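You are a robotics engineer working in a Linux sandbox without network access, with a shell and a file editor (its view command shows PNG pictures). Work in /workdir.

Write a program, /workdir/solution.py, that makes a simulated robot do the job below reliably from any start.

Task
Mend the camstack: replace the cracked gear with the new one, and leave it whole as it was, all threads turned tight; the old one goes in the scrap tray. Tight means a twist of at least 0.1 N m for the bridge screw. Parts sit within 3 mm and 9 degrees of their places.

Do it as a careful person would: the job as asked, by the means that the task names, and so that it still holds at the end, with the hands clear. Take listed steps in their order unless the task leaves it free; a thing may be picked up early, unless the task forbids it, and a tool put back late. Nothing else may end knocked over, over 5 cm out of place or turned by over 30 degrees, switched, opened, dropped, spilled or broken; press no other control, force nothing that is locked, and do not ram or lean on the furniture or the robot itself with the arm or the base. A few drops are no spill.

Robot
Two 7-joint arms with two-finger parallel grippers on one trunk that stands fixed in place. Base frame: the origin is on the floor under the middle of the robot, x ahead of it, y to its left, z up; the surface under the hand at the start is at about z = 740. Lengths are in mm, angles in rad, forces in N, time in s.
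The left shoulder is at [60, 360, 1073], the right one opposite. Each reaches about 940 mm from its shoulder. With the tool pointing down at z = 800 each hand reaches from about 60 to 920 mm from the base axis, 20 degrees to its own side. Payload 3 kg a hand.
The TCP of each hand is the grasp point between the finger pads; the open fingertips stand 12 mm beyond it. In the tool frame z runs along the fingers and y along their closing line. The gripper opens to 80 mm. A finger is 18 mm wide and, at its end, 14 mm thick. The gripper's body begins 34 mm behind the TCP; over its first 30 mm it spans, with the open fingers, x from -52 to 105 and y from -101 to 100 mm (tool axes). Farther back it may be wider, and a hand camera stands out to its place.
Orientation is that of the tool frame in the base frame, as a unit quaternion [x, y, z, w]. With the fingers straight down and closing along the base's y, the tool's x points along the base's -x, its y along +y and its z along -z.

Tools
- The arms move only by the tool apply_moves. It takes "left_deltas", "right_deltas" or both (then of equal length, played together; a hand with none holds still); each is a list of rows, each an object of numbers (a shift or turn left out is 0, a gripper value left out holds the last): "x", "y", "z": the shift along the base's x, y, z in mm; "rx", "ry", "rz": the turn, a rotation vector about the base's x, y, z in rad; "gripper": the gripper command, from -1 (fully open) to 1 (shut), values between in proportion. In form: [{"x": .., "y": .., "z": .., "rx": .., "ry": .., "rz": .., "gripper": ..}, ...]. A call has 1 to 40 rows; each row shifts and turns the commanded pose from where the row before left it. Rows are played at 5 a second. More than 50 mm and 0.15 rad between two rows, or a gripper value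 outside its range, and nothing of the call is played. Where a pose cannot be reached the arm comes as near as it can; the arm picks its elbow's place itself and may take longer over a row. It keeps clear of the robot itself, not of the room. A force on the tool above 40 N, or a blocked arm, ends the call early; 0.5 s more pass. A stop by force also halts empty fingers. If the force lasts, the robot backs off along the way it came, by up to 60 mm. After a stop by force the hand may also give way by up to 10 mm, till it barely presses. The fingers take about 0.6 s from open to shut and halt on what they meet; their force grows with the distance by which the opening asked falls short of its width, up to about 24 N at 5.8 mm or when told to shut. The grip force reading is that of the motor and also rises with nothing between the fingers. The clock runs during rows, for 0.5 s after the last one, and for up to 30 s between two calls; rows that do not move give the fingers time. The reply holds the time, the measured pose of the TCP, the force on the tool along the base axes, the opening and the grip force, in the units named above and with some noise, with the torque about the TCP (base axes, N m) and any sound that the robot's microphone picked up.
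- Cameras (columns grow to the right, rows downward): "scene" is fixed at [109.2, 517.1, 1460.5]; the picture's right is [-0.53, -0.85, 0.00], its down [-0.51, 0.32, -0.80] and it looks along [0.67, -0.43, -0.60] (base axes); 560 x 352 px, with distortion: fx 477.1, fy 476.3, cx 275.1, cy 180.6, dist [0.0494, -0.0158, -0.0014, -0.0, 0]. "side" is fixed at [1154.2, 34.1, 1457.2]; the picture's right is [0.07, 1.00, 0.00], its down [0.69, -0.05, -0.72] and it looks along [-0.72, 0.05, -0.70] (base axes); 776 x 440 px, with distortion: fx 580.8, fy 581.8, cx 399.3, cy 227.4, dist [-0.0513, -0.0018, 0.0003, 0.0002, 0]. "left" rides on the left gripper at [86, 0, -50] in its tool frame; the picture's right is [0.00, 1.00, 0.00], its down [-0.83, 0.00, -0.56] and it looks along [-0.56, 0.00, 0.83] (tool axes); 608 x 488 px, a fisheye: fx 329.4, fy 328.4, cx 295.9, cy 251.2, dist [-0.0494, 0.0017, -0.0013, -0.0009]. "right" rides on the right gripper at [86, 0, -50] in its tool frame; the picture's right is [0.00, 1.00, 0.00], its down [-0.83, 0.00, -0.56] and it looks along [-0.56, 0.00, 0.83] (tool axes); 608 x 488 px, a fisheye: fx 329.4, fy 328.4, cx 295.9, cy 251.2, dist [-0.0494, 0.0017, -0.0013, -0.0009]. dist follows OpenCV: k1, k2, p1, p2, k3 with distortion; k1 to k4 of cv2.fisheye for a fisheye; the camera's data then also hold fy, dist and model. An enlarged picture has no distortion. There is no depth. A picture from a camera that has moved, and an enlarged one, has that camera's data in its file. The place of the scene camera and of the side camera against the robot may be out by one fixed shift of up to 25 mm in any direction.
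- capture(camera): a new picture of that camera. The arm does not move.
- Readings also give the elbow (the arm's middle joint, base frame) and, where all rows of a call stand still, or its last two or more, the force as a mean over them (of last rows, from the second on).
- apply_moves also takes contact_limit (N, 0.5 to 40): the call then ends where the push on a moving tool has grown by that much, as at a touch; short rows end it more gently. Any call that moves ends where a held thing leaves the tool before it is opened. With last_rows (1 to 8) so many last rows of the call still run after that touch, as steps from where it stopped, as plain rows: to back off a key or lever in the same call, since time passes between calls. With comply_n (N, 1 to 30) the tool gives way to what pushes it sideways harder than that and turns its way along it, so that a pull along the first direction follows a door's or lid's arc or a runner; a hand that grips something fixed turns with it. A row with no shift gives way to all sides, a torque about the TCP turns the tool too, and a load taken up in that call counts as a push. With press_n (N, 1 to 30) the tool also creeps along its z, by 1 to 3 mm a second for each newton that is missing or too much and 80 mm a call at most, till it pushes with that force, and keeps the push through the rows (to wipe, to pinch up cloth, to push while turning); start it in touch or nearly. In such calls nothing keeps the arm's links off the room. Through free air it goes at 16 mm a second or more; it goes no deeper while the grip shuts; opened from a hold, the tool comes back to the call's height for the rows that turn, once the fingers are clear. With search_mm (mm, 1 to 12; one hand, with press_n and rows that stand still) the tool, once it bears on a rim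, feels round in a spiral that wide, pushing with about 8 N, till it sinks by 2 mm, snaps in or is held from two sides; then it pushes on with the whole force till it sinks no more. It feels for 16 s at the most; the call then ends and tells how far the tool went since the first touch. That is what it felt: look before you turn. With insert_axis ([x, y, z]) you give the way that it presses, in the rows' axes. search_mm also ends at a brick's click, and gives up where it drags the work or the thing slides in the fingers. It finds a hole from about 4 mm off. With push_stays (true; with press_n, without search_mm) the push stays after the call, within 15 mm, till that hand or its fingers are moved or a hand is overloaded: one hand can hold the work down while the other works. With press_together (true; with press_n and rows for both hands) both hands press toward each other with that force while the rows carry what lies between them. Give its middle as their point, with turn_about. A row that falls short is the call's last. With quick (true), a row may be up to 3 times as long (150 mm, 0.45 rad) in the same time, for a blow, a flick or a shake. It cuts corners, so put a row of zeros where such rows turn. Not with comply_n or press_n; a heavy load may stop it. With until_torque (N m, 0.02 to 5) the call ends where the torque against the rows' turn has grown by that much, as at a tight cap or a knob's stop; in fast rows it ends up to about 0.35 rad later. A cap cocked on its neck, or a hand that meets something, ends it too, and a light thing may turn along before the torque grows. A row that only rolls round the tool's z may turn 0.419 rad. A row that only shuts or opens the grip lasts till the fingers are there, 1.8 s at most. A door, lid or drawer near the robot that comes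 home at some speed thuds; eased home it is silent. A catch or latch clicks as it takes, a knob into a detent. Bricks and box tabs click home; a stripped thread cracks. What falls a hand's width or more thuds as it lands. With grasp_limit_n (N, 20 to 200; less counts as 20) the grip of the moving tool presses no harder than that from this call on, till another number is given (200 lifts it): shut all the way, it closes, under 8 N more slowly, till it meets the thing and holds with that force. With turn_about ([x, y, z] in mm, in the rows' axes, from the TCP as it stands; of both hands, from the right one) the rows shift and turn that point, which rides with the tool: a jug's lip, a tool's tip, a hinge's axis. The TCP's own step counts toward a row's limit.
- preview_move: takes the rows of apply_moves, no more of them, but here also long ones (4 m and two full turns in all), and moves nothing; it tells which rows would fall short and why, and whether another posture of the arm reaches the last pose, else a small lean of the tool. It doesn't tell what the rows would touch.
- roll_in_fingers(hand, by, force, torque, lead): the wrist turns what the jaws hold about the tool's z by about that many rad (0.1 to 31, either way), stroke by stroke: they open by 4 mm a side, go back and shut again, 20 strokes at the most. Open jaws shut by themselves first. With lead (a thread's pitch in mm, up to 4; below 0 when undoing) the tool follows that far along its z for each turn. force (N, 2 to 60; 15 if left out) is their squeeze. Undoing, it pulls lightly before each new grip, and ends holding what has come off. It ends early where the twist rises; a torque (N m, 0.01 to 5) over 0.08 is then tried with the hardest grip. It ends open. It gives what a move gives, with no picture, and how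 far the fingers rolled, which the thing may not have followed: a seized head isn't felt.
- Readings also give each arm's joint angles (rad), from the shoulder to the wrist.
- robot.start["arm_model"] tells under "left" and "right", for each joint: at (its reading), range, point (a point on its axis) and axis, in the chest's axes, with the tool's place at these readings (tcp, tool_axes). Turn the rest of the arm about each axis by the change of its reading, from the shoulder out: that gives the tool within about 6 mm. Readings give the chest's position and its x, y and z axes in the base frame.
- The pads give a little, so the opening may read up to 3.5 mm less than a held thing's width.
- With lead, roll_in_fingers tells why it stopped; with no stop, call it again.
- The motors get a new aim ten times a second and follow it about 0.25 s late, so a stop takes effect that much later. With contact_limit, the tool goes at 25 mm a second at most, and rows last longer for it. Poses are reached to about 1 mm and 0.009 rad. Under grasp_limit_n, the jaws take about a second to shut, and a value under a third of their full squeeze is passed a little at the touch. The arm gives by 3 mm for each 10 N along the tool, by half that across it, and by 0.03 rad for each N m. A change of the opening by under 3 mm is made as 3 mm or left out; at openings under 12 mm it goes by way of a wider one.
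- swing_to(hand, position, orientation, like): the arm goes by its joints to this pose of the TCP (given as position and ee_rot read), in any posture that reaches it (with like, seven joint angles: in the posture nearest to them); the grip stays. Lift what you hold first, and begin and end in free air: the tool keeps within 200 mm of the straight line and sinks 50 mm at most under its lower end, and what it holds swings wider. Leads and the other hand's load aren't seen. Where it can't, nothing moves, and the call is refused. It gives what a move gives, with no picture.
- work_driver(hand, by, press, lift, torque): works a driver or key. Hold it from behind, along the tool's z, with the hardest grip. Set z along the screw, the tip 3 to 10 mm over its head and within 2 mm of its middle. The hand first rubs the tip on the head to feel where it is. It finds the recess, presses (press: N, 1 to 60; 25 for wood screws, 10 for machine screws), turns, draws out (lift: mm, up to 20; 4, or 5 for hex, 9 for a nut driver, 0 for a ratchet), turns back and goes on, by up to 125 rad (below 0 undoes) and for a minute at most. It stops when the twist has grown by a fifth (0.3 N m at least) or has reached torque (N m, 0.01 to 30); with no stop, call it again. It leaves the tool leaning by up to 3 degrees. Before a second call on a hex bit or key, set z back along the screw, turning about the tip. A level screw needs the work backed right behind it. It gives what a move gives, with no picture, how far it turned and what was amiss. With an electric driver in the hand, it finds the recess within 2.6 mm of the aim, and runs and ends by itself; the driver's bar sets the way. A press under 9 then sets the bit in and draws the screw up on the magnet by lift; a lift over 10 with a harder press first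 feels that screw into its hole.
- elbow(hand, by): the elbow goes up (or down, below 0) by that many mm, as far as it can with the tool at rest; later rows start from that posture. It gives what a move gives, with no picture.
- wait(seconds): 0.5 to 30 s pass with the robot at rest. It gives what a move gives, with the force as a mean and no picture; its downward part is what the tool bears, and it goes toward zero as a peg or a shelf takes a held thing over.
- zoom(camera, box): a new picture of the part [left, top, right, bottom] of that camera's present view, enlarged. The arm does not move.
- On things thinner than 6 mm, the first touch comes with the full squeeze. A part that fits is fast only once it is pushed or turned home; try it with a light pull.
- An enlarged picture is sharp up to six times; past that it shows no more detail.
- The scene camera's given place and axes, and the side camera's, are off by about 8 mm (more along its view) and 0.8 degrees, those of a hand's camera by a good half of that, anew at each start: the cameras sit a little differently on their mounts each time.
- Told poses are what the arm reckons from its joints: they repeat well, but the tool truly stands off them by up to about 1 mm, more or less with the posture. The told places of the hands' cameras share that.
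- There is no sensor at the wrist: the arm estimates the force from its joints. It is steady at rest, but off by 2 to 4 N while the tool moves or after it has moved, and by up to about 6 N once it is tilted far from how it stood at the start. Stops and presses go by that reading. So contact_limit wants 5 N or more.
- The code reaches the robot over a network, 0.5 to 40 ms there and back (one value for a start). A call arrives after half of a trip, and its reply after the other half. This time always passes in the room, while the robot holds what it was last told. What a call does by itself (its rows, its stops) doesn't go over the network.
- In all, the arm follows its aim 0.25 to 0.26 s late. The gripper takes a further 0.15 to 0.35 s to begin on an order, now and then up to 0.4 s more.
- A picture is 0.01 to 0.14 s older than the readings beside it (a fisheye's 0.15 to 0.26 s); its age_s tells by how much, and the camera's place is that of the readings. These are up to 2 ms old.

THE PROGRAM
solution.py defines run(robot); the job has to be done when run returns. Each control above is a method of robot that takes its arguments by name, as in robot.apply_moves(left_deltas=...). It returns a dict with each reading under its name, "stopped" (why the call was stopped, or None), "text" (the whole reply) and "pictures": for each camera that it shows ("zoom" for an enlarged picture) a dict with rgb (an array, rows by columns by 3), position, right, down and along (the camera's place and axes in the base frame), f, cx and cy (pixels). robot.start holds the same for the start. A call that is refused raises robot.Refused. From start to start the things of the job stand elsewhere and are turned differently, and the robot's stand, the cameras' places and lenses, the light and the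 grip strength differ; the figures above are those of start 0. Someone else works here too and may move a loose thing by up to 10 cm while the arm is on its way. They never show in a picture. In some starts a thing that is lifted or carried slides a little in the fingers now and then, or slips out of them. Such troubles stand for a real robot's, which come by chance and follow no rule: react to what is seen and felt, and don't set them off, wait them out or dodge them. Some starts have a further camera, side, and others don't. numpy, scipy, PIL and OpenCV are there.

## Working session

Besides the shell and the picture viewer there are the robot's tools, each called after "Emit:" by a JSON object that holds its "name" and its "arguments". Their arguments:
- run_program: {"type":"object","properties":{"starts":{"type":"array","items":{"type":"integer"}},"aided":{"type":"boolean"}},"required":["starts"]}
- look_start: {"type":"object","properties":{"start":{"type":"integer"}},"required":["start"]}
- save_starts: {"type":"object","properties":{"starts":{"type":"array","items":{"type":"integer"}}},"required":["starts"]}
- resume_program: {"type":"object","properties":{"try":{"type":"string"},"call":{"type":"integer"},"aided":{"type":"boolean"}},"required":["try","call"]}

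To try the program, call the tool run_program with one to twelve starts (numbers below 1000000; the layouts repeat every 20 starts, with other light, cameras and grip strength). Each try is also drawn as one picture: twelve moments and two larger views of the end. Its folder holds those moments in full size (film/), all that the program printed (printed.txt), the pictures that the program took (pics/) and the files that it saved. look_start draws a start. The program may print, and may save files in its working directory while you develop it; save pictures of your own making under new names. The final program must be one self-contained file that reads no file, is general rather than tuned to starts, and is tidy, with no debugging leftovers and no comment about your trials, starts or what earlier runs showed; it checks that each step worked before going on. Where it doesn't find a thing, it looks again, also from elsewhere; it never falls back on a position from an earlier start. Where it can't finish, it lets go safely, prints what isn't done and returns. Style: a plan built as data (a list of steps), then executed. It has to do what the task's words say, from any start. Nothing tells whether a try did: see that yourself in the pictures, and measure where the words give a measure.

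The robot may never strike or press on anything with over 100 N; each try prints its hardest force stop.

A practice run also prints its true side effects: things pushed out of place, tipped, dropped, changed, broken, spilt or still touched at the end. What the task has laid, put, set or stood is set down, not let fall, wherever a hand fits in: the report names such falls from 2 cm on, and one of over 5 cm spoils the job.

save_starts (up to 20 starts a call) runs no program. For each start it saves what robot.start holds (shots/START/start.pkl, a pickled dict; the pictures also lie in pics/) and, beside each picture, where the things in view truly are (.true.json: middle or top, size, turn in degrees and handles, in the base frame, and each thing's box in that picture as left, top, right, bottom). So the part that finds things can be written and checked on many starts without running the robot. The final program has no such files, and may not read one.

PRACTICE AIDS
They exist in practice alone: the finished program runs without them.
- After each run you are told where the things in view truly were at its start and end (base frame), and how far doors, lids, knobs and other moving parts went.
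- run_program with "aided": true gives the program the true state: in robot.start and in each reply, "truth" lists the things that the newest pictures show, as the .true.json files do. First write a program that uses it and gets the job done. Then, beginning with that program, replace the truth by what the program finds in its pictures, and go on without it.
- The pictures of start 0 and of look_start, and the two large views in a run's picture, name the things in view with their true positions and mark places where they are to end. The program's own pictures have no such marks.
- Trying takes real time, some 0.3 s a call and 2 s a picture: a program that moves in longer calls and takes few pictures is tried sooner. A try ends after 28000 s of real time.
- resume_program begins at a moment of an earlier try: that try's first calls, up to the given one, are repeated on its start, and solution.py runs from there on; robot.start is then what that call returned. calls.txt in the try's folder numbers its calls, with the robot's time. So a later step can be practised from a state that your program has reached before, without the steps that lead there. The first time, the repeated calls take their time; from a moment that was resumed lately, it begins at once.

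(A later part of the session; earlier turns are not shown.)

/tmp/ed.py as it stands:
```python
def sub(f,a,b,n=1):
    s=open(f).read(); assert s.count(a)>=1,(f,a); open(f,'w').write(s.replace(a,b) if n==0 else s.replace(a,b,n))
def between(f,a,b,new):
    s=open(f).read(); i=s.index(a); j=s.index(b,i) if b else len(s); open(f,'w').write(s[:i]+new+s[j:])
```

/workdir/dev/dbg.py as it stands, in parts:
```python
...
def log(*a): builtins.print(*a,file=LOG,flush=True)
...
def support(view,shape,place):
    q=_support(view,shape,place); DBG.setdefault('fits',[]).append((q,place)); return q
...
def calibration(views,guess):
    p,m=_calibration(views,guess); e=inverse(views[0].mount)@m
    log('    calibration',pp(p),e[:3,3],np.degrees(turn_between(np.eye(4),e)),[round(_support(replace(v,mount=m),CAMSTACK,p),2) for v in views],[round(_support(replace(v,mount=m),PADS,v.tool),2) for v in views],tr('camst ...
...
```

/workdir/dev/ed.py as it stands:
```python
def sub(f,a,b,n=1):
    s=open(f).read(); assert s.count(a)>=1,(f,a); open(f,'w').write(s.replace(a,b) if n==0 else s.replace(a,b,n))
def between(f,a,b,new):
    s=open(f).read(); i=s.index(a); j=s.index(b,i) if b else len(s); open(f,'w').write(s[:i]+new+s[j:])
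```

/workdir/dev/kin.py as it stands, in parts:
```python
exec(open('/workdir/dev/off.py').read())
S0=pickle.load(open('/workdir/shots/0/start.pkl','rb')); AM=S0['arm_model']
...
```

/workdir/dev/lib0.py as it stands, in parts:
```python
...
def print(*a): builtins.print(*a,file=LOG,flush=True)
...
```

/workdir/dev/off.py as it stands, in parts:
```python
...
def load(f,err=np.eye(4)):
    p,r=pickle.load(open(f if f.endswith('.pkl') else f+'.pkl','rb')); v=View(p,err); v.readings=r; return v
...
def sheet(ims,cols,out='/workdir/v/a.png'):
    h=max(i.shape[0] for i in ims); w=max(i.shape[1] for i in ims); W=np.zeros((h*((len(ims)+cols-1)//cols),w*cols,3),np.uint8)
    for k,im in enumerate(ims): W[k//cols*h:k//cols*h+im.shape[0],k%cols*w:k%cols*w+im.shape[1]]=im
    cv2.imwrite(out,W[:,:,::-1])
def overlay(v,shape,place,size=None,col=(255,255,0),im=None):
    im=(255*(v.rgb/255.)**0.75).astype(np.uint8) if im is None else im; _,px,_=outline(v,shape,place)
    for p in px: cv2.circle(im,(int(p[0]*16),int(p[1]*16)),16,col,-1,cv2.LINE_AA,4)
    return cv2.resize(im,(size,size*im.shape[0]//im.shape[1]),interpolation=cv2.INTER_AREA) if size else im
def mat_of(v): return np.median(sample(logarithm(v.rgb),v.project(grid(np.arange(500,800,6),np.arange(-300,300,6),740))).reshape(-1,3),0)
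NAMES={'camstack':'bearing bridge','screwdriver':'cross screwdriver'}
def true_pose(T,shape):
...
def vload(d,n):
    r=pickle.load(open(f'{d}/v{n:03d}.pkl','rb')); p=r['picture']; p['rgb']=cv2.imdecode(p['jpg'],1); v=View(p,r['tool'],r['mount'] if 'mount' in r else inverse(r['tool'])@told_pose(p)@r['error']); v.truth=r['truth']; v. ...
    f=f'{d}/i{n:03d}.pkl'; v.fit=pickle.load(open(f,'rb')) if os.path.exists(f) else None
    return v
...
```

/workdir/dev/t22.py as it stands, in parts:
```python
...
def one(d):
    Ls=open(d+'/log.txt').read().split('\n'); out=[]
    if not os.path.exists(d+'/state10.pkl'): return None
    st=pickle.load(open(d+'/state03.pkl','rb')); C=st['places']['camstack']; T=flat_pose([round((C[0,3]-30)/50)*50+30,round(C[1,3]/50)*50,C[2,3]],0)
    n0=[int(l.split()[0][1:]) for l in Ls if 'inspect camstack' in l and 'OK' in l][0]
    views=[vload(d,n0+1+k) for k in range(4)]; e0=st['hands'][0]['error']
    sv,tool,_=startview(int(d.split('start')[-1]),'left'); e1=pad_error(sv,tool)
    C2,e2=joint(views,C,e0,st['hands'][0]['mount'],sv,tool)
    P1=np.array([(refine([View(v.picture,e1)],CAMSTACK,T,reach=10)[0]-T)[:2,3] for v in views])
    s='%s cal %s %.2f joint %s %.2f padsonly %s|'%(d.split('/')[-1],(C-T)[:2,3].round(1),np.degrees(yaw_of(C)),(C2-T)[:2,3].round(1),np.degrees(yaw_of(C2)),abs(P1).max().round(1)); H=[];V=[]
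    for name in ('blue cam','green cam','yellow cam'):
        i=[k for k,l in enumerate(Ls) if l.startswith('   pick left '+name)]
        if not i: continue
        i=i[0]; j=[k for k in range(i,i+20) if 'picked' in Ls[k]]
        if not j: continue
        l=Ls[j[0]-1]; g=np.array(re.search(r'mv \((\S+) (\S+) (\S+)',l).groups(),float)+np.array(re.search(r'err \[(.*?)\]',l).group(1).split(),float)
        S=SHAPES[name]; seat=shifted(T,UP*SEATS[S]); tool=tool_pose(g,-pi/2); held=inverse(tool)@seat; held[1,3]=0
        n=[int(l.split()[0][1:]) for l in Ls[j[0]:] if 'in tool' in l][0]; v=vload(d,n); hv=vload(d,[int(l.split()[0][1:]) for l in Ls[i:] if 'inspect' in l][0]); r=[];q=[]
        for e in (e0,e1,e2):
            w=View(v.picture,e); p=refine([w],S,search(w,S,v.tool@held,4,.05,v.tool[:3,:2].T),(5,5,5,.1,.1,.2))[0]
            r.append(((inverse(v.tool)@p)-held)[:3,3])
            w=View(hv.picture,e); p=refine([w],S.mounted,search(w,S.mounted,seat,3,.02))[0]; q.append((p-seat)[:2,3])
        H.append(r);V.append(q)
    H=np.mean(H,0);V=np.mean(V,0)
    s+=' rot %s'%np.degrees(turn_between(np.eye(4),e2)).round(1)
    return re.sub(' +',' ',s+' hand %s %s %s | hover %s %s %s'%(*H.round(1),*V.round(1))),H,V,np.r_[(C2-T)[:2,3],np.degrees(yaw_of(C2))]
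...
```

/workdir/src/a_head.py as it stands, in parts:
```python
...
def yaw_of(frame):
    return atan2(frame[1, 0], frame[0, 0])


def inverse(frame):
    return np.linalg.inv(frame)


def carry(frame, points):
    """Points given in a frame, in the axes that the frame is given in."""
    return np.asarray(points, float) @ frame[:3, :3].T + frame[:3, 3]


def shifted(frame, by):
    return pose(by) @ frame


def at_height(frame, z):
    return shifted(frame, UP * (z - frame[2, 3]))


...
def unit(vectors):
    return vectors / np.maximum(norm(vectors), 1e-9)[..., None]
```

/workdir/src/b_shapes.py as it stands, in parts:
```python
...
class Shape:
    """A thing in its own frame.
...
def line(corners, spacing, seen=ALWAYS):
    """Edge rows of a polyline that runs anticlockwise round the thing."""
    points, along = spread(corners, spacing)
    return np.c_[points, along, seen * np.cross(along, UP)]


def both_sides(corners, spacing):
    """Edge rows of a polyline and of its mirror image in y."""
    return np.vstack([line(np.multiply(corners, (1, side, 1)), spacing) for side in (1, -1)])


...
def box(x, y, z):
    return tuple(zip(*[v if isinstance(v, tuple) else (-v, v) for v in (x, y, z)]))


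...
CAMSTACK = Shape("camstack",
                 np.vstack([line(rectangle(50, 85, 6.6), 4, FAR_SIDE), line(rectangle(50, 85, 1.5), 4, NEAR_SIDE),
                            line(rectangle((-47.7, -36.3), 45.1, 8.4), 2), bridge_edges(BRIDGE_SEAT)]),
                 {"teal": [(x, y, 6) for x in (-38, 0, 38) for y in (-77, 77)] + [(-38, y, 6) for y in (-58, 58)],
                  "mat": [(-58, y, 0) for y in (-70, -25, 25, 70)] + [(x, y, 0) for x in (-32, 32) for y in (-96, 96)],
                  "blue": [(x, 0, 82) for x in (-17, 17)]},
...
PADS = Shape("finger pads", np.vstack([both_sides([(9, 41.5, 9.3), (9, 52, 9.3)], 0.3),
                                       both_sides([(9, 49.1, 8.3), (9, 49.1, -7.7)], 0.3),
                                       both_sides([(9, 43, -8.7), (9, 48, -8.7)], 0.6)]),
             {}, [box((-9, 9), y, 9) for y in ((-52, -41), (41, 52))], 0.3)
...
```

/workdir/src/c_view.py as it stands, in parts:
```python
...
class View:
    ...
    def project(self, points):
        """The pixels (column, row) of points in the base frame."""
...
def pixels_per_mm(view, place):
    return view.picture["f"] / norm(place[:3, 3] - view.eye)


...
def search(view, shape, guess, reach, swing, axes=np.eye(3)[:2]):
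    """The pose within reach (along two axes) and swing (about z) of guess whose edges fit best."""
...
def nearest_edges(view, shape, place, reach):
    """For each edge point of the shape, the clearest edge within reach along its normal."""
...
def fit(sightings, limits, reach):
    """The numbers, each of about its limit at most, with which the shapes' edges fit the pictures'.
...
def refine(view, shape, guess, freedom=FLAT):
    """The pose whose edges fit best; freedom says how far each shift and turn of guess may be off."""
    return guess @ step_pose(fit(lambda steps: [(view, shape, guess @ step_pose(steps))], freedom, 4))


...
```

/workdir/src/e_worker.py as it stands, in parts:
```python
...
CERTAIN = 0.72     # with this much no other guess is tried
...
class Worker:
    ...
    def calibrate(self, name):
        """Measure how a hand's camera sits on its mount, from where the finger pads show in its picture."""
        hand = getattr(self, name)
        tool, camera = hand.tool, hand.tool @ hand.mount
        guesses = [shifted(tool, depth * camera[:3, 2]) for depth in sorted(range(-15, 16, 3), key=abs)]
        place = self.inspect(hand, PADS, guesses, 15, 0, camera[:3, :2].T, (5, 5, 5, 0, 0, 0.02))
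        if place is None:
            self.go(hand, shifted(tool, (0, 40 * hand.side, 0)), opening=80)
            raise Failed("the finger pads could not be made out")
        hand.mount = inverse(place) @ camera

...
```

```bash
cd /workdir; grep -A1 "margin\|== step" runs/029_start35/log.txt | grep -v "^--" | cut -c1-150 | head -64; grep "calibration\|pads\|inspect camstack" runs/029_start*/log.txt | grep -v " r inspect" | cut -c9-200
```

```text
== step 0 calibrate the left camera t 0.0 call 0
    v002 l inspect finger pads 0.75 OK g2/3(0.66) (487.3 287.1 1116.4 y-179.5) moved [-0.8  2.  -5.3] [0.  0.  0.4] 
== step 1 calibrate the right camera t 0.0 call 1
    v004 r inspect finger pads 0.76 OK (583.5 -145.0 1062.1 y-179.3) moved [-2.7  1.   0.9] [-0.  -0.   0.6] 
== step 2 find the camstack t 0.0 call 2
      #3 r mv (480.0 -400.0 1060.0 y39.6 l0.0) err [-0.8 -1.  -0.2] 0.3 w 80.0 F [-0.9, 0.1, 0.5] 
== step 3 measure the camstack t 4.3 call 6
      #7 l mv (729.9 125.2 867.3 y-64.3 l0.0) err [-0.7  0.6 -1. ] 0.3 w 0.0 F [1.6, 0.0, 0.3] 
== step 4 find the other things t 16.9 call 16
      #17 l mv (590.0 230.0 1090.0 y0.0 l0.0) err [ 1.3  0.6 -0.4] 0.3 w 79.6 F [0.3, -0.5, 0.8] 
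== step 5 lay out the new gear t 21.2 call 23
   pick left new gear (845.6 68.6 756.9 y150.1 l25.0)
== step 6 loosen the left screw t 56.6 call 38
   pick right screwdriver (761.8 -83.9 754.2 y89.6 l4.0)
== step 7 loosen the right screw t 149.5 call 69
      #70 l mv (728.8 72.4 1025.1 y-68.1 l0.0) err [-0.7  0.1 -0.1] 0.3 w 32.4 F [0.3, 0.7, -1.6] 
== step 8 take out the left screw t 196.4 call 81
      #82 l mv (559.6 -18.4 1037.8 y-70.3 l0.8) err [ 0.1 -0.3  0.6] 0.3 w 32.2 F [2.4, -0.4, -0.1] 
        joint 7 margin 0.05 [ 0.63  0.74 -0.41  1.56  0.34  0.91  2.03]
      #101 l mv (730.0 152.7 872.5 y109.6 l0.5) err [ 0.1 -0.1  0.2] 0.0 w 20.4 F [1.3, -1.5, 0.2] 
        joint 7 margin 0.04 [ 0.59  0.72 -0.36  1.57  0.3   0.9   2.04]
      #110 l mv (730.1 152.9 877.0 y109.3 l0.4) err [ 0.2  0.5 -0.4] 0.2 w 9.6 F [1.8, -1.2, -1.1] 
== step 9 take out the right screw t 383.5 call 127
      #128 l mv (740.2 421.7 867.5 y-39.7 l0.3) err [ 0.   0.  -0.5] 0.0 w 0.0 F [1.7, -0.6, 0.9] 
        joint 7 margin 0.17 [ 0.62  0.83 -0.26  1.35  0.24  0.98  1.91]
      #137 l mv (730.3 48.7 872.7 y91.5 l0.7) err [-0.1 -0.1  0.1] 0.2 w 20.2 F [0.3, -1.3, 0.6] 
        joint 7 margin 0.17 [ 0.62  0.84 -0.26  1.34  0.23  1.    1.91]
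      #146 l mv (730.4 50.0 876.1 y91.1 l0.4) err [0.1 0.3 0.5] 0.0 w 9.6 F [-0.1, -0.1, -1.0] 
== step 10 take off the bridge t 545.9 call 163
   pick left bridge (730.1 100.5 837.3 y-89.8 l0.0)
== step 11 take off the blue cam t 567.4 call 179
   pick left blue cam (730.1 100.5 825.3 y-89.8 l0.0)
== step 12 take off the green cam t 589.4 call 195
   pick left green cam (730.1 100.5 814.3 y-89.8 l0.0)
== step 13 take off the yellow cam t 611.9 call 211
   pick left yellow cam (730.1 100.5 803.3 y-89.8 l0.0)
== step 14 take off the red cam t 634.4 call 227
   pick left red cam (723.1 100.5 795.1 y-179.8 l40.0)
        joint 5 margin 0.02 [-0.81  0.11  0.8   2.56 -2.85  0.21 -0.35]
      #237 l mv (492.8 340.0 871.6 y-179.6 l39.9) err [ 0.2 -0.2  0.1] 0.0 w 48.0 F [2.8, -0.9, 2.0] 
        joint 5 margin 0.02 [-0.75  0.39  0.68  2.56 -2.84  0.44 -0.51]
      #238 l mv (492.8 340.0 796.6 y-179.6 l39.9) err [-0.5  0.2  0.1] 0.0 w 48.0 F [1.2, -2.1, 1.2] 
        joint 5 margin 0.00 [-0.72  0.49  0.63  2.53 -2.86  0.52 -0.54]
      #240 l mv (492.7 340.0 766.4 y-179.7 l39.6) err [ 1.2 -0.7  0. ] 0.5 w 48.0 F [-0.5, -0.7, 1.4] 
        joint 5 margin 0.00 [-0.7   0.53  0.61  2.52 -2.86  0.53 -0.55]
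      #241 l mv (492.7 340.0 750.4 y-179.7 l39.6) err [0.8 0.3 6.2] 0.2 w 48.0 F [1.2, -2.5, -0.2] touch
        joint 5 margin 0.01 [-1.07  0.19  1.03  2.74 -2.85  0.41 -0.41]
      #243 l mv (436.2 338.5 825.9 y-179.9 l39.6) err [-0.   0.7  0.2] 0.1 w 55.2 F [-0.6, -0.7, 1.2] 
== step 15 take off the cracked gear t 661.6 call 244
   pick left cracked gear (723.1 100.5 776.6 y-179.8 l40.0)
        joint 5 margin 0.10 [-1.96  0.16  1.9   2.76 -2.76  0.28 -0.52]
      #245 l mv (436.2 339.2 871.0 y-179.9 l39.6) err [-0.8  0.2 -0.3] 0.2 w 62.0 F [0.2, -2.4, 2.4] 
        joint 6 margin 0.16 [-2.19 -1.03  2.26  1.38 -2.21 -0.42 -0.13]
      #252 l mv (723.0 100.6 855.7 y179.8 l39.9) err [-0.5 -0.3 -0.6] 0.0 w 50.6 F [1.5, -2.6, -2.0] 
        joint 6 margin 0.13 [-2.18 -1.02  2.23  1.38 -2.21 -0.45 -0.13]
      #253 l mv (722.5 100.3 870.5 y179.8 l39.9) err [ 0.1  0.3 -0.5] 0.0 w 50.6 F [-0.6, -0.5, 1.5] 
        joint 5 margin -0.00 [-2.76 -0.43  2.85  2.03 -2.86 -0.01 -0.11]
      #254 l mv (593.4 379.9 870.5 y179.8 l39.9) err [ 40.9 -91.9   1.3] 1.0 w 50.8 F [0.8, -2.8, 0.5] SHORT left hand out of reach, approached as far
        joint 5 margin -0.01 [-2.78 -0.42  2.86  2.04 -2.87 -0.01 -0.12]
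      #255 l mv (593.4 379.9 870.5 y179.8 l39.9) err [ 37.  -82.5   1.2] 1.4 w 50.8 F [-0.6, -1.6, 0.7] SHORT left hand out of reach, approached as fa
        joint 5 margin -0.01 [-2.78 -0.4   2.85  2.07 -2.87  0.   -0.13]
      #256 l mv (593.4 379.8 870.9 y-179.5 l39.9) err [ 31.7 -72.9   2.6] 1.7 w 50.8 F [-0.7, -0.2, 1.0] SHORT left hand out of reach, approached as f
        joint 5 margin 0.00 [-2.78 -0.39  2.84  2.09 -2.86  0.01 -0.15]
      #257 l mv (593.4 379.8 870.9 y-179.5 l39.9) err [ 27.8 -64.8   1.9] 2.4 w 50.8 F [-2.0, -1.3, 1.5] SHORT left hand out of reach, approached as f
_start22/log.txt:    v002 l inspect finger pads 0.80 OK g1/2(0.57) (500.2 230.6 1109.3 y179.7) moved [-4.8 -1.1  0.1] [ 0.   0.  -0.3] 
_start22/log.txt:    v006 l inspect camstack 0.91 OK (732.2 46.8 740.0 y-0.2) moved [-2.8  1.8  0. ] [ 0.   0.  -0.2] T[730.0, 50.0, 827.0] y-90 t0
_start22/log.txt:    calibration (729.9 49.7 740.1 y0.0) [-1.21  0.22 -0.21] [ 0.15  0.61 -0.16] [0.88, 0.87, 0.86] [0.82, 0.83, 0.82] T[730.0, 50.0, 827.0] y-90 t0
_start24/log.txt:    v002 l inspect finger pads 0.77 OK g6/7(0.55) (613.1 325.6 1113.4 y179.5) moved [ 3.6 -1.9 -8.8] [ 0.  -0.  -0.5] 
_start24/log.txt:    v006 l inspect camstack 0.90 OK (681.7 102.6 740.0 y0.2) moved [1.7 2.6 0. ] [0.  0.  0.2] T[680.0, 100.0, 827.0] y-90 t0
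_start24/log.txt:    calibration (680.4 99.4 740.6 y-0.1) [ 1.17 -0.55 -0.14] [-0.26 -0.52  0.14] [0.85, 0.84, 0.88] [0.82, 0.82, 0.79] T[680.0, 100.0, 827.0] y-90 t0
_start25/log.txt:    v002 l inspect finger pads 0.65 OK g8/11(0.42) (573.2 294.8 1074.4 y179.5) moved [  6.6  -2.6 -11.9] [ 0.   0.  -0.5] 
_start25/log.txt:    v006 l inspect camstack 0.84 OK (681.5 107.4 740.0 y0.4) moved [1.5 2.4 0. ] [0.  0.  0.4] T[680.0, 100.0, 827.0] y-90 t0
_start25/log.txt:    calibration (682.0 96.9 740.0 y-0.0) [ 1.53 -0.42 -0.03] [-0.22 -0.65  0.29] [0.71, 0.78, 0.86] [0.73, 0.69, 0.73] T[680.0, 100.0, 827.0] y-90 t0
_start27/log.txt:    v002 l inspect finger pads 0.79 OK g2/3(0.69) (576.4 183.7 1051.3 y-179.7) moved [ 4.4  2.7 -0.8] [-0.  -0.   0.3] 
_start27/log.txt:    v006 l inspect camstack 0.90 OK (680.1 49.9 740.0 y-0.3) moved [ 0.1 -0.1  0. ] [ 0.   0.  -0.3] T[680.0, 50.0, 827.0] y-90 t0
_start27/log.txt:    calibration (680.5 50.6 739.9 y0.1) [-1.3  -0.1   0.11] [-0.1   0.54 -0.31] [0.88, 0.86, 0.88] [0.83, 0.82, 0.82] T[680.0, 50.0, 827.0] y-90 t0
_start28/log.txt:    v002 l inspect finger pads 0.77 OK (604.6 335.8 1068.4 y-180.0) moved [-1.7 -1.1 -1.4] [-0.  0.  0.] 
_start28/log.txt:    v006 l inspect camstack 0.89 OK (781.0 99.0 740.0 y-0.1) moved [1. 4. 0.] [ 0.   0.  -0.1] T[780.0, 100.0, 827.0] y-90 t0
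_start28/log.txt:    calibration (779.8 100.0 739.9 y-0.0) [-0.5   0.15  0.02] [ 0.12  0.25 -0.05] [0.86, 0.86, 0.85] [0.83, 0.81, 0.82] T[780.0, 100.0, 827.0] y-90 t0
_start30/log.txt:    v002 l inspect finger pads 0.78 OK g3/4(0.46) (563.5 287.9 1067.1 y179.6) moved [-2.2 -1.3  5.5] [-0.  -0.  -0.6] 
_start30/log.txt:    v006 l inspect camstack 0.90 OK (781.5 49.6 740.0 y0.0) moved [-3.5  4.6  0. ] [0. 0. 0.] T[780.0, 50.0, 827.0] y-90 t0
_start30/log.txt:    calibration (779.8 50.5 740.0 y0.2) [-0.37 -0.13 -0.38] [-0.01  0.18 -0.11] [0.88, 0.88, 0.87] [0.83, 0.82, 0.82] T[780.0, 50.0, 827.0] y-90 t0
_start31/log.txt:    v002 l inspect finger pads 0.69 OK g0/11(0.69) (445.3 301.6 1059.2 y179.7) moved [-2.5  4.1  0.2] [ 0.   0.  -0.3] 
_start31/log.txt:    v006 l inspect camstack 0.90 OK (682.2 101.3 740.0 y-0.0) moved [-2.8  1.3  0. ] [ 0.  0. -0.] T[680.0, 100.0, 827.0] y-90 t0
_start31/log.txt:    calibration (679.7 99.8 739.9 y0.1) [ 0.25  0.32 -0.19] [ 0.23 -0.11  0.03] [0.89, 0.87, 0.87] [0.79, 0.78, 0.8] T[680.0, 100.0, 827.0] y-90 t0
_start32/log.txt:    v002 l inspect finger pads 0.76 OK g1/2(0.65) (555.7 219.4 1040.3 y179.8) moved [ 1.  -4.1  4. ] [ 0.   0.  -0.2] 
_start32/log.txt:    v006 l inspect camstack 0.90 OK (732.0 49.9 740.0 y-0.1) moved [ 2.  -0.1  0. ] [ 0.   0.  -0.1] T[730.0, 50.0, 827.0] y-90 t0
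_start32/log.txt:    calibration (730.2 50.7 740.6 y0.2) [-0.68  0.33 -0.28] [ 0.23  0.31 -0.16] [0.85, 0.85, 0.86] [0.81, 0.79, 0.82] T[730.0, 50.0, 827.0] y-90 t0
_start33/log.txt:    v002 l inspect finger pads 0.79 OK g1/2(0.54) (580.3 216.8 1091.2 y-179.4) moved [-1.8 -1.   4.2] [-0.   0.   0.6] 
_start33/log.txt:    v006 l inspect camstack 0.90 OK (729.6 48.1 740.0 y-0.2) moved [-0.4  3.1  0. ] [ 0.   0.  -0.2] T[730.0, 50.0, 827.0] y-90 t0
_start33/log.txt:    calibration (729.8 49.2 740.1 y-0.1) [-0.72 -0.42  0.22] [-0.29  0.31 -0.16] [0.86, 0.85, 0.86] [0.81, 0.83, 0.82] T[730.0, 50.0, 827.0] y-90 t0
_start35/log.txt:    v002 l inspect finger pads 0.75 OK g2/3(0.66) (487.3 287.1 1116.4 y-179.5) moved [-0.8  2.  -5.3] [0.  0.  0.4] 
_start35/log.txt:    v006 l inspect camstack 0.90 OK (729.9 99.2 740.0 y0.1) moved [-0.1 -0.8  0. ] [0.  0.  0.1] T[730.0, 100.0, 827.0] y-90 t0
_start35/log.txt:    calibration (730.1 100.5 740.1 y0.2) [-1.04 -0.49 -0.18] [-0.2   0.52 -0.12] [0.89, 0.83, 0.85] [0.79, 0.75, 0.75] T[730.0, 100.0, 827.0] y-90 t0
_start36/log.txt:    v002 l inspect finger pads 0.73 OK g1/2(0.57) (546.1 347.8 1130.4 y179.6) moved [1.3 1.8 4.6] [ 0.   0.  -0.4] 
_start36/log.txt:    v006 l inspect camstack 0.89 OK (681.9 102.4 740.0 y0.3) moved [ 1.9 -2.6  0. ] [0.  0.  0.3] T[680.0, 100.0, 827.0] y-90 t0
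_start36/log.txt:    calibration (680.7 99.3 740.0 y0.3) [-0.02  0.29 -0.22] [ 0.21 -0.    0.02] [0.84, 0.85, 0.87] [0.84, 0.77, 0.82] T[680.0, 100.0, 827.0] y-90 t0
_start38/log.txt:    v002 l inspect finger pads 0.76 OK g7/8(0.51) (598.4 191.1 1094.4 y-179.8) moved [-8.  -2.   9.5] [0.  0.  0.1] 
_start38/log.txt:    v006 l inspect camstack 0.91 OK (678.2 0.5 740.0 y0.1) moved [-1.8  0.5  0. ] [0.  0.  0.1] T[680.0, 0.0, 827.0] y-90 t0
_start38/log.txt:    calibration (680.0 0.7 740.1 y0.5) [-1.22 -0.7  -0.12] [-0.39  0.63 -0.21] [0.85, 0.87, 0.86] [0.83, 0.8, 0.84] T[680.0, 0.0, 827.0] y-90 t0
```

```bash
cd /workdir; cat > /tmp/t.py <<'E'
exec(open('/workdir/dev/off.py').read())
d='/workdir/runs/029_start25'
print(open(d+'/log.txt').read().split('== step 4')[0][-1500:])
v=vload(d,2); ims=[overlay(v,PADS,v.fit['place'],760)]
st=pickle.load(open(d+'/state04.pkl','rb')); m=st['hands'][0]['mount']; P=st['places']['camstack']
for n in (7,8,9):
    w=replace(vload(d,n),mount=m); ims.append(overlay(w,CAMSTACK,P,760,im=overlay(w,PADS,w.tool)))
sheet(ims,2)
E
python3 /tmp/t.py
```

```text
 (573.2 294.8 1074.4 y179.5) moved [  6.6  -2.6 -11.9] [ 0.   0.  -0.5] 
== step 1 calibrate the right camera t 0.0 call 1
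    v004 r inspect finger pads 0.80 OK (505.9 -235.5 1035.9 y179.7) moved [-0.9  2.9 -1.8] [-0.  -0.  -0.5] 
== step 2 find the camstack t 0.0 call 2
      #3 r mv (480.0 -400.0 1060.0 y39.6 l0.0) err [-0.2  0.1  0.4] 0.2 w 80.0 F [1.6, 0.1, 1.0] 
      #4 l mv (590.0 230.0 1090.0 y0.0 l0.0) err [-0.5  0.   0.3] 0.1 w 80.0 F [-0.2, -0.7, -0.1] 
    v006 l inspect camstack 0.84 OK (681.5 107.4 740.0 y0.4) moved [1.5 2.4 0. ] [0.  0.  0.4] T[680.0, 100.0, 827.0] y-90 t0
== step 3 measure the camstack t 5.2 call 6
      #7 l mv (681.3 133.4 867.4 y-65.0 l0.0) err [ 0.5  0.3 -0.7] 0.2 w 0.0 F [0.2, -0.1, 0.3] 
      #8 l mv (681.3 133.4 857.3 y-65.0 l0.0) err [-0.2  0.5 -0.1] 0.4 w 0.0 F [-0.9, -1.4, 0.1] 
      #9 l mv (681.1 133.9 835.2 y-65.0 l0.4) err [ 0.3 -0.1  8.1] 0.1 w 0.0 F [-0.4, -0.8, 0.6] touch
      #10 l mv (681.4 133.8 851.3 y-65.0 l0.3) err [-0.1  0.3 -0.1] 0.0 w 0.0 F [0.2, -0.6, -0.8] 
    feel 0.00
      #11 l mv (681.5 107.4 856.0 y-89.6 l0.0) err [-0.7 -0.5 -0.1] 0.5 w 79.8 F [0.9, -0.4, 0.8] 
      #13 l mv (681.5 107.4 901.0 y-89.6 l0.0) err [-0.2 -0.1  0.3] 0.4 w 79.8 F [-0.1, 0.5, -1.0] 
      #15 l mv (681.5 107.4 971.0 y-89.6 l0.0) err [ 0.6 -0.2  0.6] 0.3 w 79.8 F [-0.3, -0.1, 0.4] 
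    calibration (682.0 96.9 740.0 y-0.0) [ 1.53 -0.42 -0.03] [-0.22 -0.65  0.29] [0.71, 0.78, 0.86] [0.73, 0.69, 0.73] T[680.0, 100.0, 827.0] y-90 t0
```

View /workdir/v/a.png

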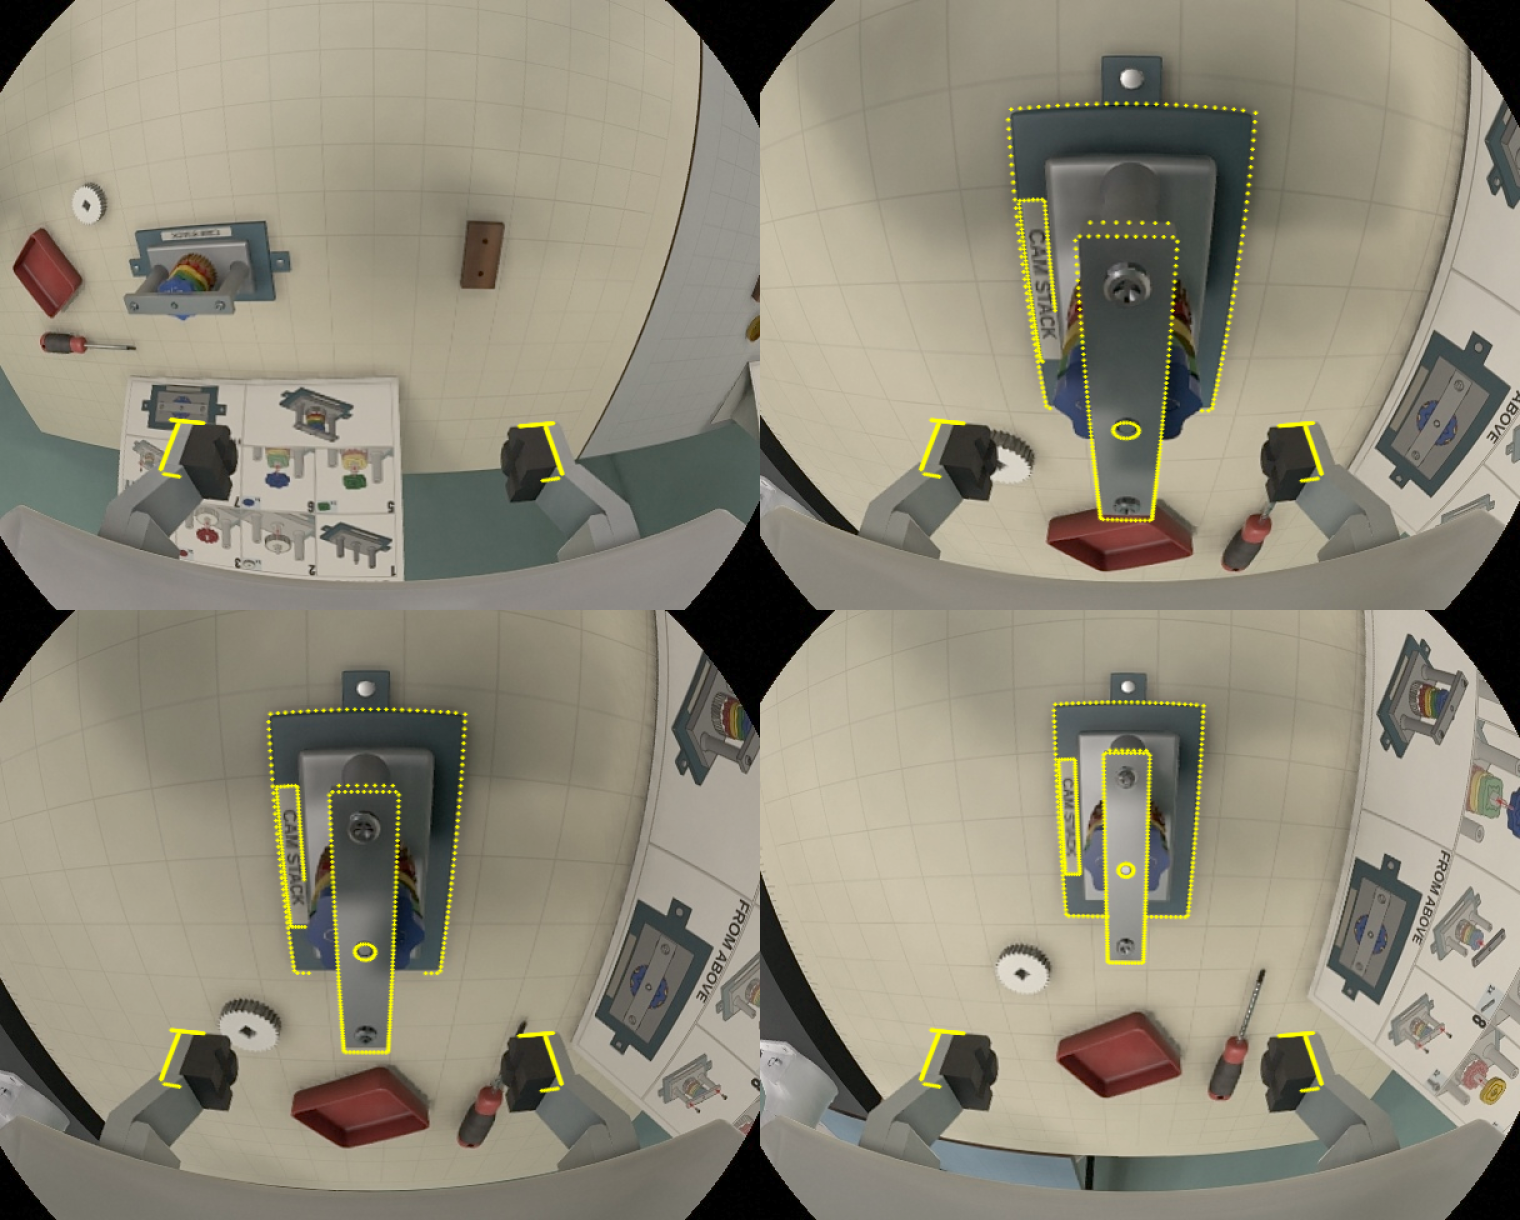

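```bash
cd /workdir; cat > /tmp/t.py <<'E'
exec(open('/workdir/dev/off.py').read())
ims=[]
for s in (28,22):
    d=f'/workdir/runs/029_start{s}'
    st=pickle.load(open(d+'/state04.pkl','rb')); m=st['hands'][0]['mount']
    w=replace(vload(d,8),mount=m)
    for sg in (-1,1):
        ys=np.arange(30,95,0.09)*sg; zs=np.arange(20,-45,-0.09)
        if sg<0: ys=ys[::-1]
        P=np.stack(np.broadcast_arrays(9.0,ys[None,:],zs[:,None]),-1)
        im=cv2.remap(w.rgb,w.project(carry(w.tool,P)).astype(np.float32),None,cv2.INTER_CUBIC); im=(255*(im/255.)**0.7).astype(np.uint8)
        for y in range(30,95,5):
            c=int(np.argmin(abs(abs(ys)-y))); cv2.line(im,(c,0),(c,8),(255,0,0),1); cv2.putText(im,str(y),(c-8,20),0,0.4,(255,0,0))
            for z in range(-40,20,5): cv2.circle(im,(c,int(np.argmin(abs(zs-z)))),1,(0,255,255),-1)
        for z in range(-40,20,5): cv2.putText(im,str(z),(0,int(np.argmin(abs(zs-z)))+4),0,0.4,(255,0,0))
        ims.append(im)
sheet(ims,2)
E
python3 /tmp/t.py
```

```text
(no output)
```

View /workdir/v/a.png

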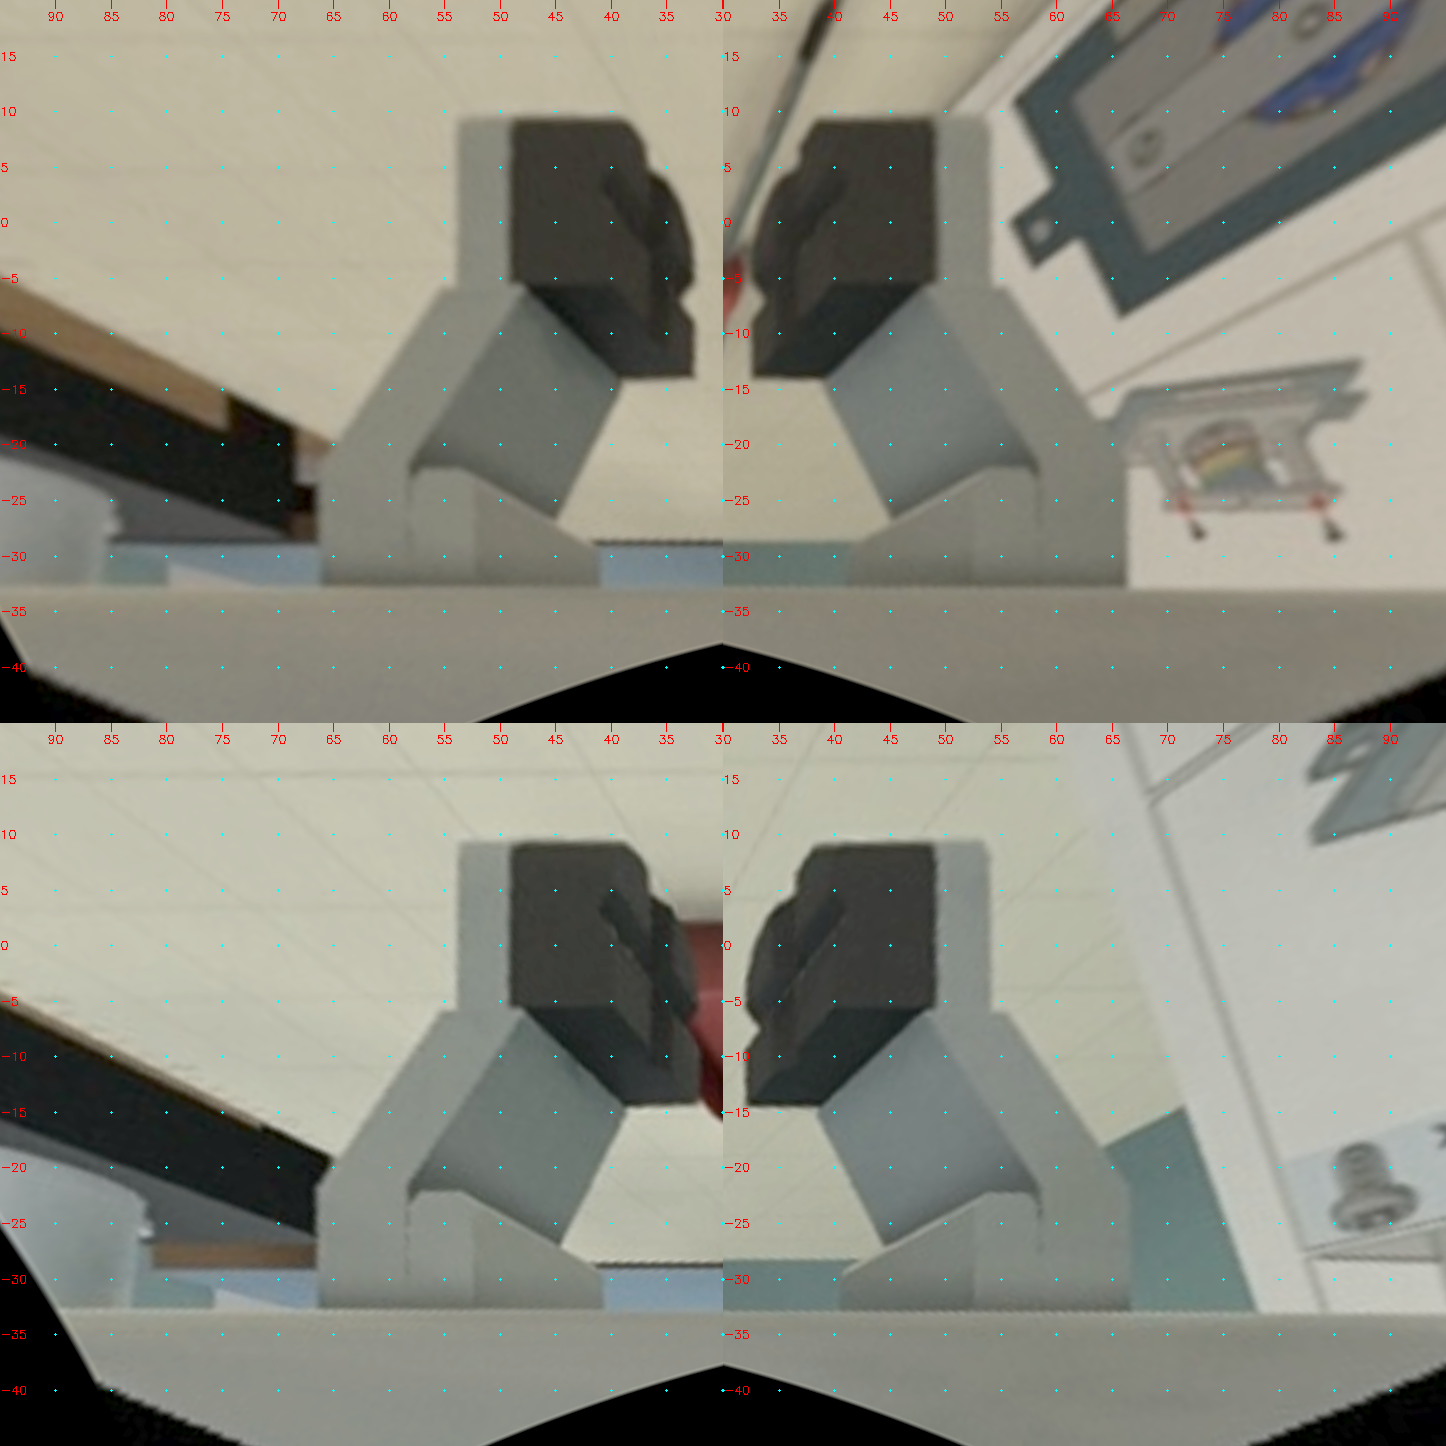

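```bash
cd /workdir; cat > /tmp/t.py <<'E'
exec(open('/workdir/dev/off.py').read())
LINES=[[(9,41,9.3),(9,53,9.3)],[(9,49.1,8.5),(9,49.1,-5)],[(9,53.9,8.5),(9,53.9,-5)],[(9,56,-7),(9,65.6,-21)],[(8,48,-5.6),(-8,48,-5.6)],[(-9,41,-5.6),(-9,47.5,-5.6)],[(-9,48.6,-6.8),(-9,55,-20)]]
R={k:[] for k in range(len(LINES))}
for d in sorted(glob.glob('/workdir/runs/02[89]_start*')):
    if d.endswith('25'): continue
    st=pickle.load(open(d+'/state04.pkl','rb')); m=st['hands'][0]['mount']
    w=replace(vload(d,9),mount=m)
    for k,L in enumerate(LINES):
        sh=Shape('x',line(L,0.3),{},[],0.3); row=[]
        for sg in (1,-1):
            sh=Shape('x',line(np.multiply(L,(1,sg,1)),0.3),{},[],0.3)
            pts,t,n=nearest_edges(w,sh,w.tool,1.0); e=((t-w.project(carry(w.tool,pts)))*unit(n)).sum(1)/pixels_per_mm(w,w.tool)*sg
            h=len(e)//2; row+=[np.median(e[:h]),np.median(e[h:])]
        R[k].append(row+[support(w,Shape('x',both_sides(L,0.3),{},[],0.3),w.tool)])
for k in R: print(LINES[k],np.median(R[k],0),np.std(R[k],0))
E
python3 /tmp/t.py
```

```text
[(9, 41, 9.3), (9, 53, 9.3)] [ 0.04 -0.06 -0.01  0.02  0.94] [0.03 0.09 0.06 0.04 0.04]
[(9, 49.1, 8.5), (9, 49.1, -5)] [ 0.02 -0.02  0.03 -0.03  0.98] [0.03 0.03 0.03 0.02 0.  ]
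[(9, 53.9, 8.5), (9, 53.9, -5)] [-0.06 -0.14  0.04 -0.01  0.97] [0.09 0.04 0.03 0.03 0.03]
[(9, 56, -7), (9, 65.6, -21)] [-0.11 -0.13 -0.01 -0.06  0.78] [0.06 0.11 0.1  0.13 0.07]
[(8, 48, -5.6), (-8, 48, -5.6)] [-0.13 -0.14 -0.09 -0.12  0.95] [0.1  0.1  0.09 0.08 0.01]
[(-9, 41, -5.6), (-9, 47.5, -5.6)] [-0.25 -0.19 -0.29 -0.2   0.99] [0.13 0.13 0.14 0.12 0.01]
[(-9, 48.6, -6.8), (-9, 55, -20)] [ 0.03 -0.07  0.05 -0.02  0.62] [0.06 0.08 0.07 0.08 0.09]
```

```bash
cd /workdir; python3 - <<'E'
exec(open('dev/ed.py').read())
between('src/b_shapes.py','# The fronts of the wide open','# The screwdriver points','''# The ends of the wide open fingers with their pads, in the tool frame.
PADS = Shape("finger pads", np.vstack([both_sides(edge, 0.4) for edge in (
    [(9, 41, 9.3), (9, 53, 9.3)], [(9, 49.1, 8.5), (9, 49.1, -5)], [(9, 53.9, 8.5), (9, 53.9, -5)],
    [(9, 56, -7), (9, 65.6, -21)], [(8, 48, -5.7), (-8, 48, -5.7)], [(-9, 41, -5.8), (-9, 47.5, -5.8)])]),
             {}, [box(9, y, (-5, 9)) for y in ((-54, -41), (41, 54))], 0.3)

''')
E
cat > /tmp/t.py <<'E'
exec(open('/workdir/dev/off.py').read())
def cal(v):
    tool,camera=v.tool,v.camera; best=(0,None); sc=[]
    for depth in sorted(range(-15,16,3),key=abs):
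        g=shifted(tool,depth*camera[:3,2]); p=refine(v,PADS,search(v,PADS,g,15,0,camera[:3,:2].T),(5,5,5,0,0,0.02)); q=support(v,PADS,p); sc.append(q)
        if q>best[0]+0.02: best=(q,p)
        if q>CERTAIN: break
    return inverse(best[1])@camera,sc
from multiprocessing import Pool
def one(d):
    m,sc=cal(vload(d,2)); mr,scr=cal(vload(d,4))
    st=pickle.load(open(d+'/state03.pkl','rb')); s4=pickle.load(open(d+'/state04.pkl','rb')); views=[replace(vload(d,n),mount=m) for n in (7,8,9)]
    g=at_height(st['places']['camstack'],s4['table']); p,m2=calibration(views,search(views[1],CAMSTACK,g,12,0.06)); e=inverse(m)@m2
    T=[t for t in views[0].truth if t['name']=='bearing bridge'][0]['centre']
    return ' '.join(map(str,[d[-7:],np.round(sc,2),np.round(scr,2),'err',p[:2,3]-T[:2],'old',s4['places']['camstack'][:2,3]-T[:2],'yaw %.2f'%np.degrees(yaw_of(p)),np.round([support(replace(v,mount=m2),CAMSTACK,p) for v in views],2)]))
for r in Pool(2).map(one,sorted(glob.glob('/workdir/runs/02[89]_start*'))): print(r)
E
time OMP_NUM_THREADS=1 python3 /tmp/t.py
```

```text
multiprocessing.pool.RemoteTraceback: 
"""
Traceback (most recent call last):
  File "/tmp/t.py", line 14, in one
    T=[t for t in views[0].truth if t['name']=='bearing bridge'][0]['centre']
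                  ^^^^^^^^^^^^^^
AttributeError: 'View' object has no attribute 'truth'
"""

The above exception was the direct cause of the following exception:

Traceback (most recent call last):
  File "/tmp/t.py", line 16, in <module>
    for r in Pool(2).map(one,sorted(glob.glob('/workdir/runs/02[89]_start*'))): print(r)
             ~~~~~~~~~~~^^^^^^^^^^^^^^^^^^^^^^^^^^^^^^^^^^^^^^^^^^^^^^^^^^^^^^
AttributeError: 'View' object has no attribute 'truth'

real	0m16.343s
user	0m25.550s
sys	0m1.892s
```

```bash
cd /workdir; sed -i 's/views\[0\].truth/vload(d,7).truth/' /tmp/t.py; time OMP_NUM_THREADS=1 python3 /tmp/t.py
```

```text
_start0 [0.94] [0.41 0.41 0.59 0.35 0.93] err [-0.16 -0.33] old [-0.14 -0.28] yaw 0.02 [0.86 0.85 0.86]
_start1 [0.44 0.32 0.51 0.32 0.77] [0.55 0.47 0.91] err [ 0.09 -0.14] old [ 0.16 -0.11] yaw 0.09 [0.87 0.81 0.86]
start14 [0.54 0.84] [0.9] err [-0.27 -0.47] old [-0.29 -0.43] yaw -0.17 [0.87 0.86 0.87]
start17 [0.65 0.62 0.54 0.89] [0.58 0.43 0.9 ] err [-0.06 -0.24] old [-0.03 -0.18] yaw 0.18 [0.85 0.88 0.88]
start18 [0.82] [0.8] err [-0.16  1.01] old [-0.13  1.06] yaw 0.41 [0.87 0.77 0.86]
start19 [0.6  0.84] [0.92] err [-0.18  0.22] old [-0.14  0.32] yaw 0.24 [0.88 0.87 0.85]
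_start2 [0.39 0.32 0.48 0.29 0.79] [0.59 0.62 0.5  0.88] err [-0.11 -0.01] old [-0.09  0.08] yaw -0.11 [0.86 0.82 0.87]
_start3 [0.62 0.66 0.48 0.92] [0.53 0.43 0.9 ] err [ 0.1  -0.47] old [ 0.07 -0.37] yaw 0.08 [0.84 0.89 0.88]
_start6 [0.52 0.41 0.86] [0.56 0.83] err [-0.08 -0.91] old [-0.03 -0.66] yaw 0.05 [0.84 0.85 0.86]
_start7 [0.52 0.39 0.91] [0.62 0.86] err [-0.51 -0.88] old [-0.49 -0.77] yaw -0.04 [0.82 0.85 0.85]
_start8 [0.37 0.3  0.53 0.26 0.86] [0.6  0.79] err [-0.08 -0.19] old [-0.05 -0.09] yaw 0.15 [0.87 0.86 0.88]
_start9 [0.81] [0.91] err [-0.22  1.2 ] old [-0.26  1.33] yaw -0.70 [0.88 0.85 0.87]
start22 [0.57 0.85] [0.88] err [-0.16 -0.31] old [-0.08 -0.32] yaw 0.04 [0.87 0.87 0.85]
start24 [0.43 0.39 0.46 0.35 0.55 0.23 0.9 ] [0.88] err [ 0.37 -0.66] old [ 0.37 -0.6 ] yaw -0.13 [0.84 0.84 0.88]
start25 [0.28 0.23 0.28 0.22 0.35 0.23 0.38 0.23 0.41 0.25 0.51] [0.93] err [ 1.67 -3.58] old [ 1.99 -3.13] yaw 1.89 [0.83 0.86 0.87]
start27 [0.58 0.45 0.93] [0.59 0.62 0.51 0.88] err [0.53 0.53] old [0.54 0.57] yaw -0.06 [0.87 0.86 0.88]
start28 [0.85] [0.87] err [-0.19 -0.06] old [-0.19  0.01] yaw -0.12 [0.86 0.85 0.84]
start30 [0.63 0.55 0.4  0.84] [0.49 0.34 0.85] err [-0.19  0.5 ] old [-0.2   0.52] yaw 0.10 [0.87 0.87 0.87]
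start31 [0.81] [0.6  0.61 0.49 0.88] err [-0.34 -0.23] old [-0.3  -0.15] yaw 0.03 [0.89 0.86 0.87]
start32 [0.58 0.83] [0.58 0.44 0.89] err [0.19 0.55] old [0.19 0.65] yaw 0.11 [0.85 0.85 0.85]
start33 [0.62 0.9 ] [0.9] err [-0.14 -0.81] old [-0.16 -0.78] yaw -0.18 [0.86 0.85 0.86]
start35 [0.48 0.36 0.78] [0.88] err [0.03 0.34] old [0.09 0.55] yaw 0.22 [0.89 0.83 0.84]
start36 [0.62 0.86] [0.59 0.6  0.48 0.88] err [ 0.63 -0.85] old [ 0.73 -0.69] yaw 0.33 [0.84 0.85 0.87]
start38 [0.5  0.4  0.43 0.6  0.44 0.62 0.36 0.87] [0.92] err [-0.07  0.55] old [-0.    0.66] yaw 0.43 [0.84 0.86 0.86]
real	0m42.168s
user	1m9.813s
sys	0m4.755s
```

```bash
cd /workdir; python3 - <<'E'
exec(open('dev/ed.py').read())
sub('src/e_worker.py','sorted(range(-15, 16, 3), key=abs)','sorted(range(-36, 37, 3), key=abs)')
sub('src/e_worker.py','guesses, 15, 0, camera[:3, :2].T, (5, 5, 5, 0, 0, 0.02))','guesses, 18, 0, camera[:3, :2].T, (5, 5, 5, 0, 0, 0.02), CERTAIN)')
E
sed -i 's/range(-15,16,3)/range(-36,37,3)/; s/g,15,0/g,18,0/; s/02\[89\]_start\*/029_start2[45]/' /tmp/t.py; sed -i "s/return inverse(best\[1\])@camera,sc/print((best[1]-tool)[:3,3]@camera[:3,:3]); return inverse(best[1])@camera,sc/" /tmp/t.py; time OMP_NUM_THREADS=1 python3 /tmp/t.py; ls shots | tr '\n' ' '
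```

```text
[-1.87 -2.06  9.37]
[1.89 1.33 0.12]
[-0.33  0.21 18.29]
[ 2.82 -1.93  0.98]
start24 [0.43 0.39 0.46 0.33 0.55 0.24 0.9 ] [0.88] err [ 0.37 -0.66] old [ 0.37 -0.6 ] yaw -0.13 [0.84 0.84 0.88]
start25 [0.28 0.22 0.28 0.25 0.35 0.23 0.38 0.23 0.51 0.26 0.51 0.28 0.84] [0.93] err [-0.14 -0.61] old [ 1.99 -3.13] yaw 0.21 [0.87 0.89 0.87]
0 1 10 11 12 13 14 15 16 17 18 19 2 3 4 5 6 7 8 9 
real	0m6.425s
user	0m9.726s
sys	0m0.962s
```

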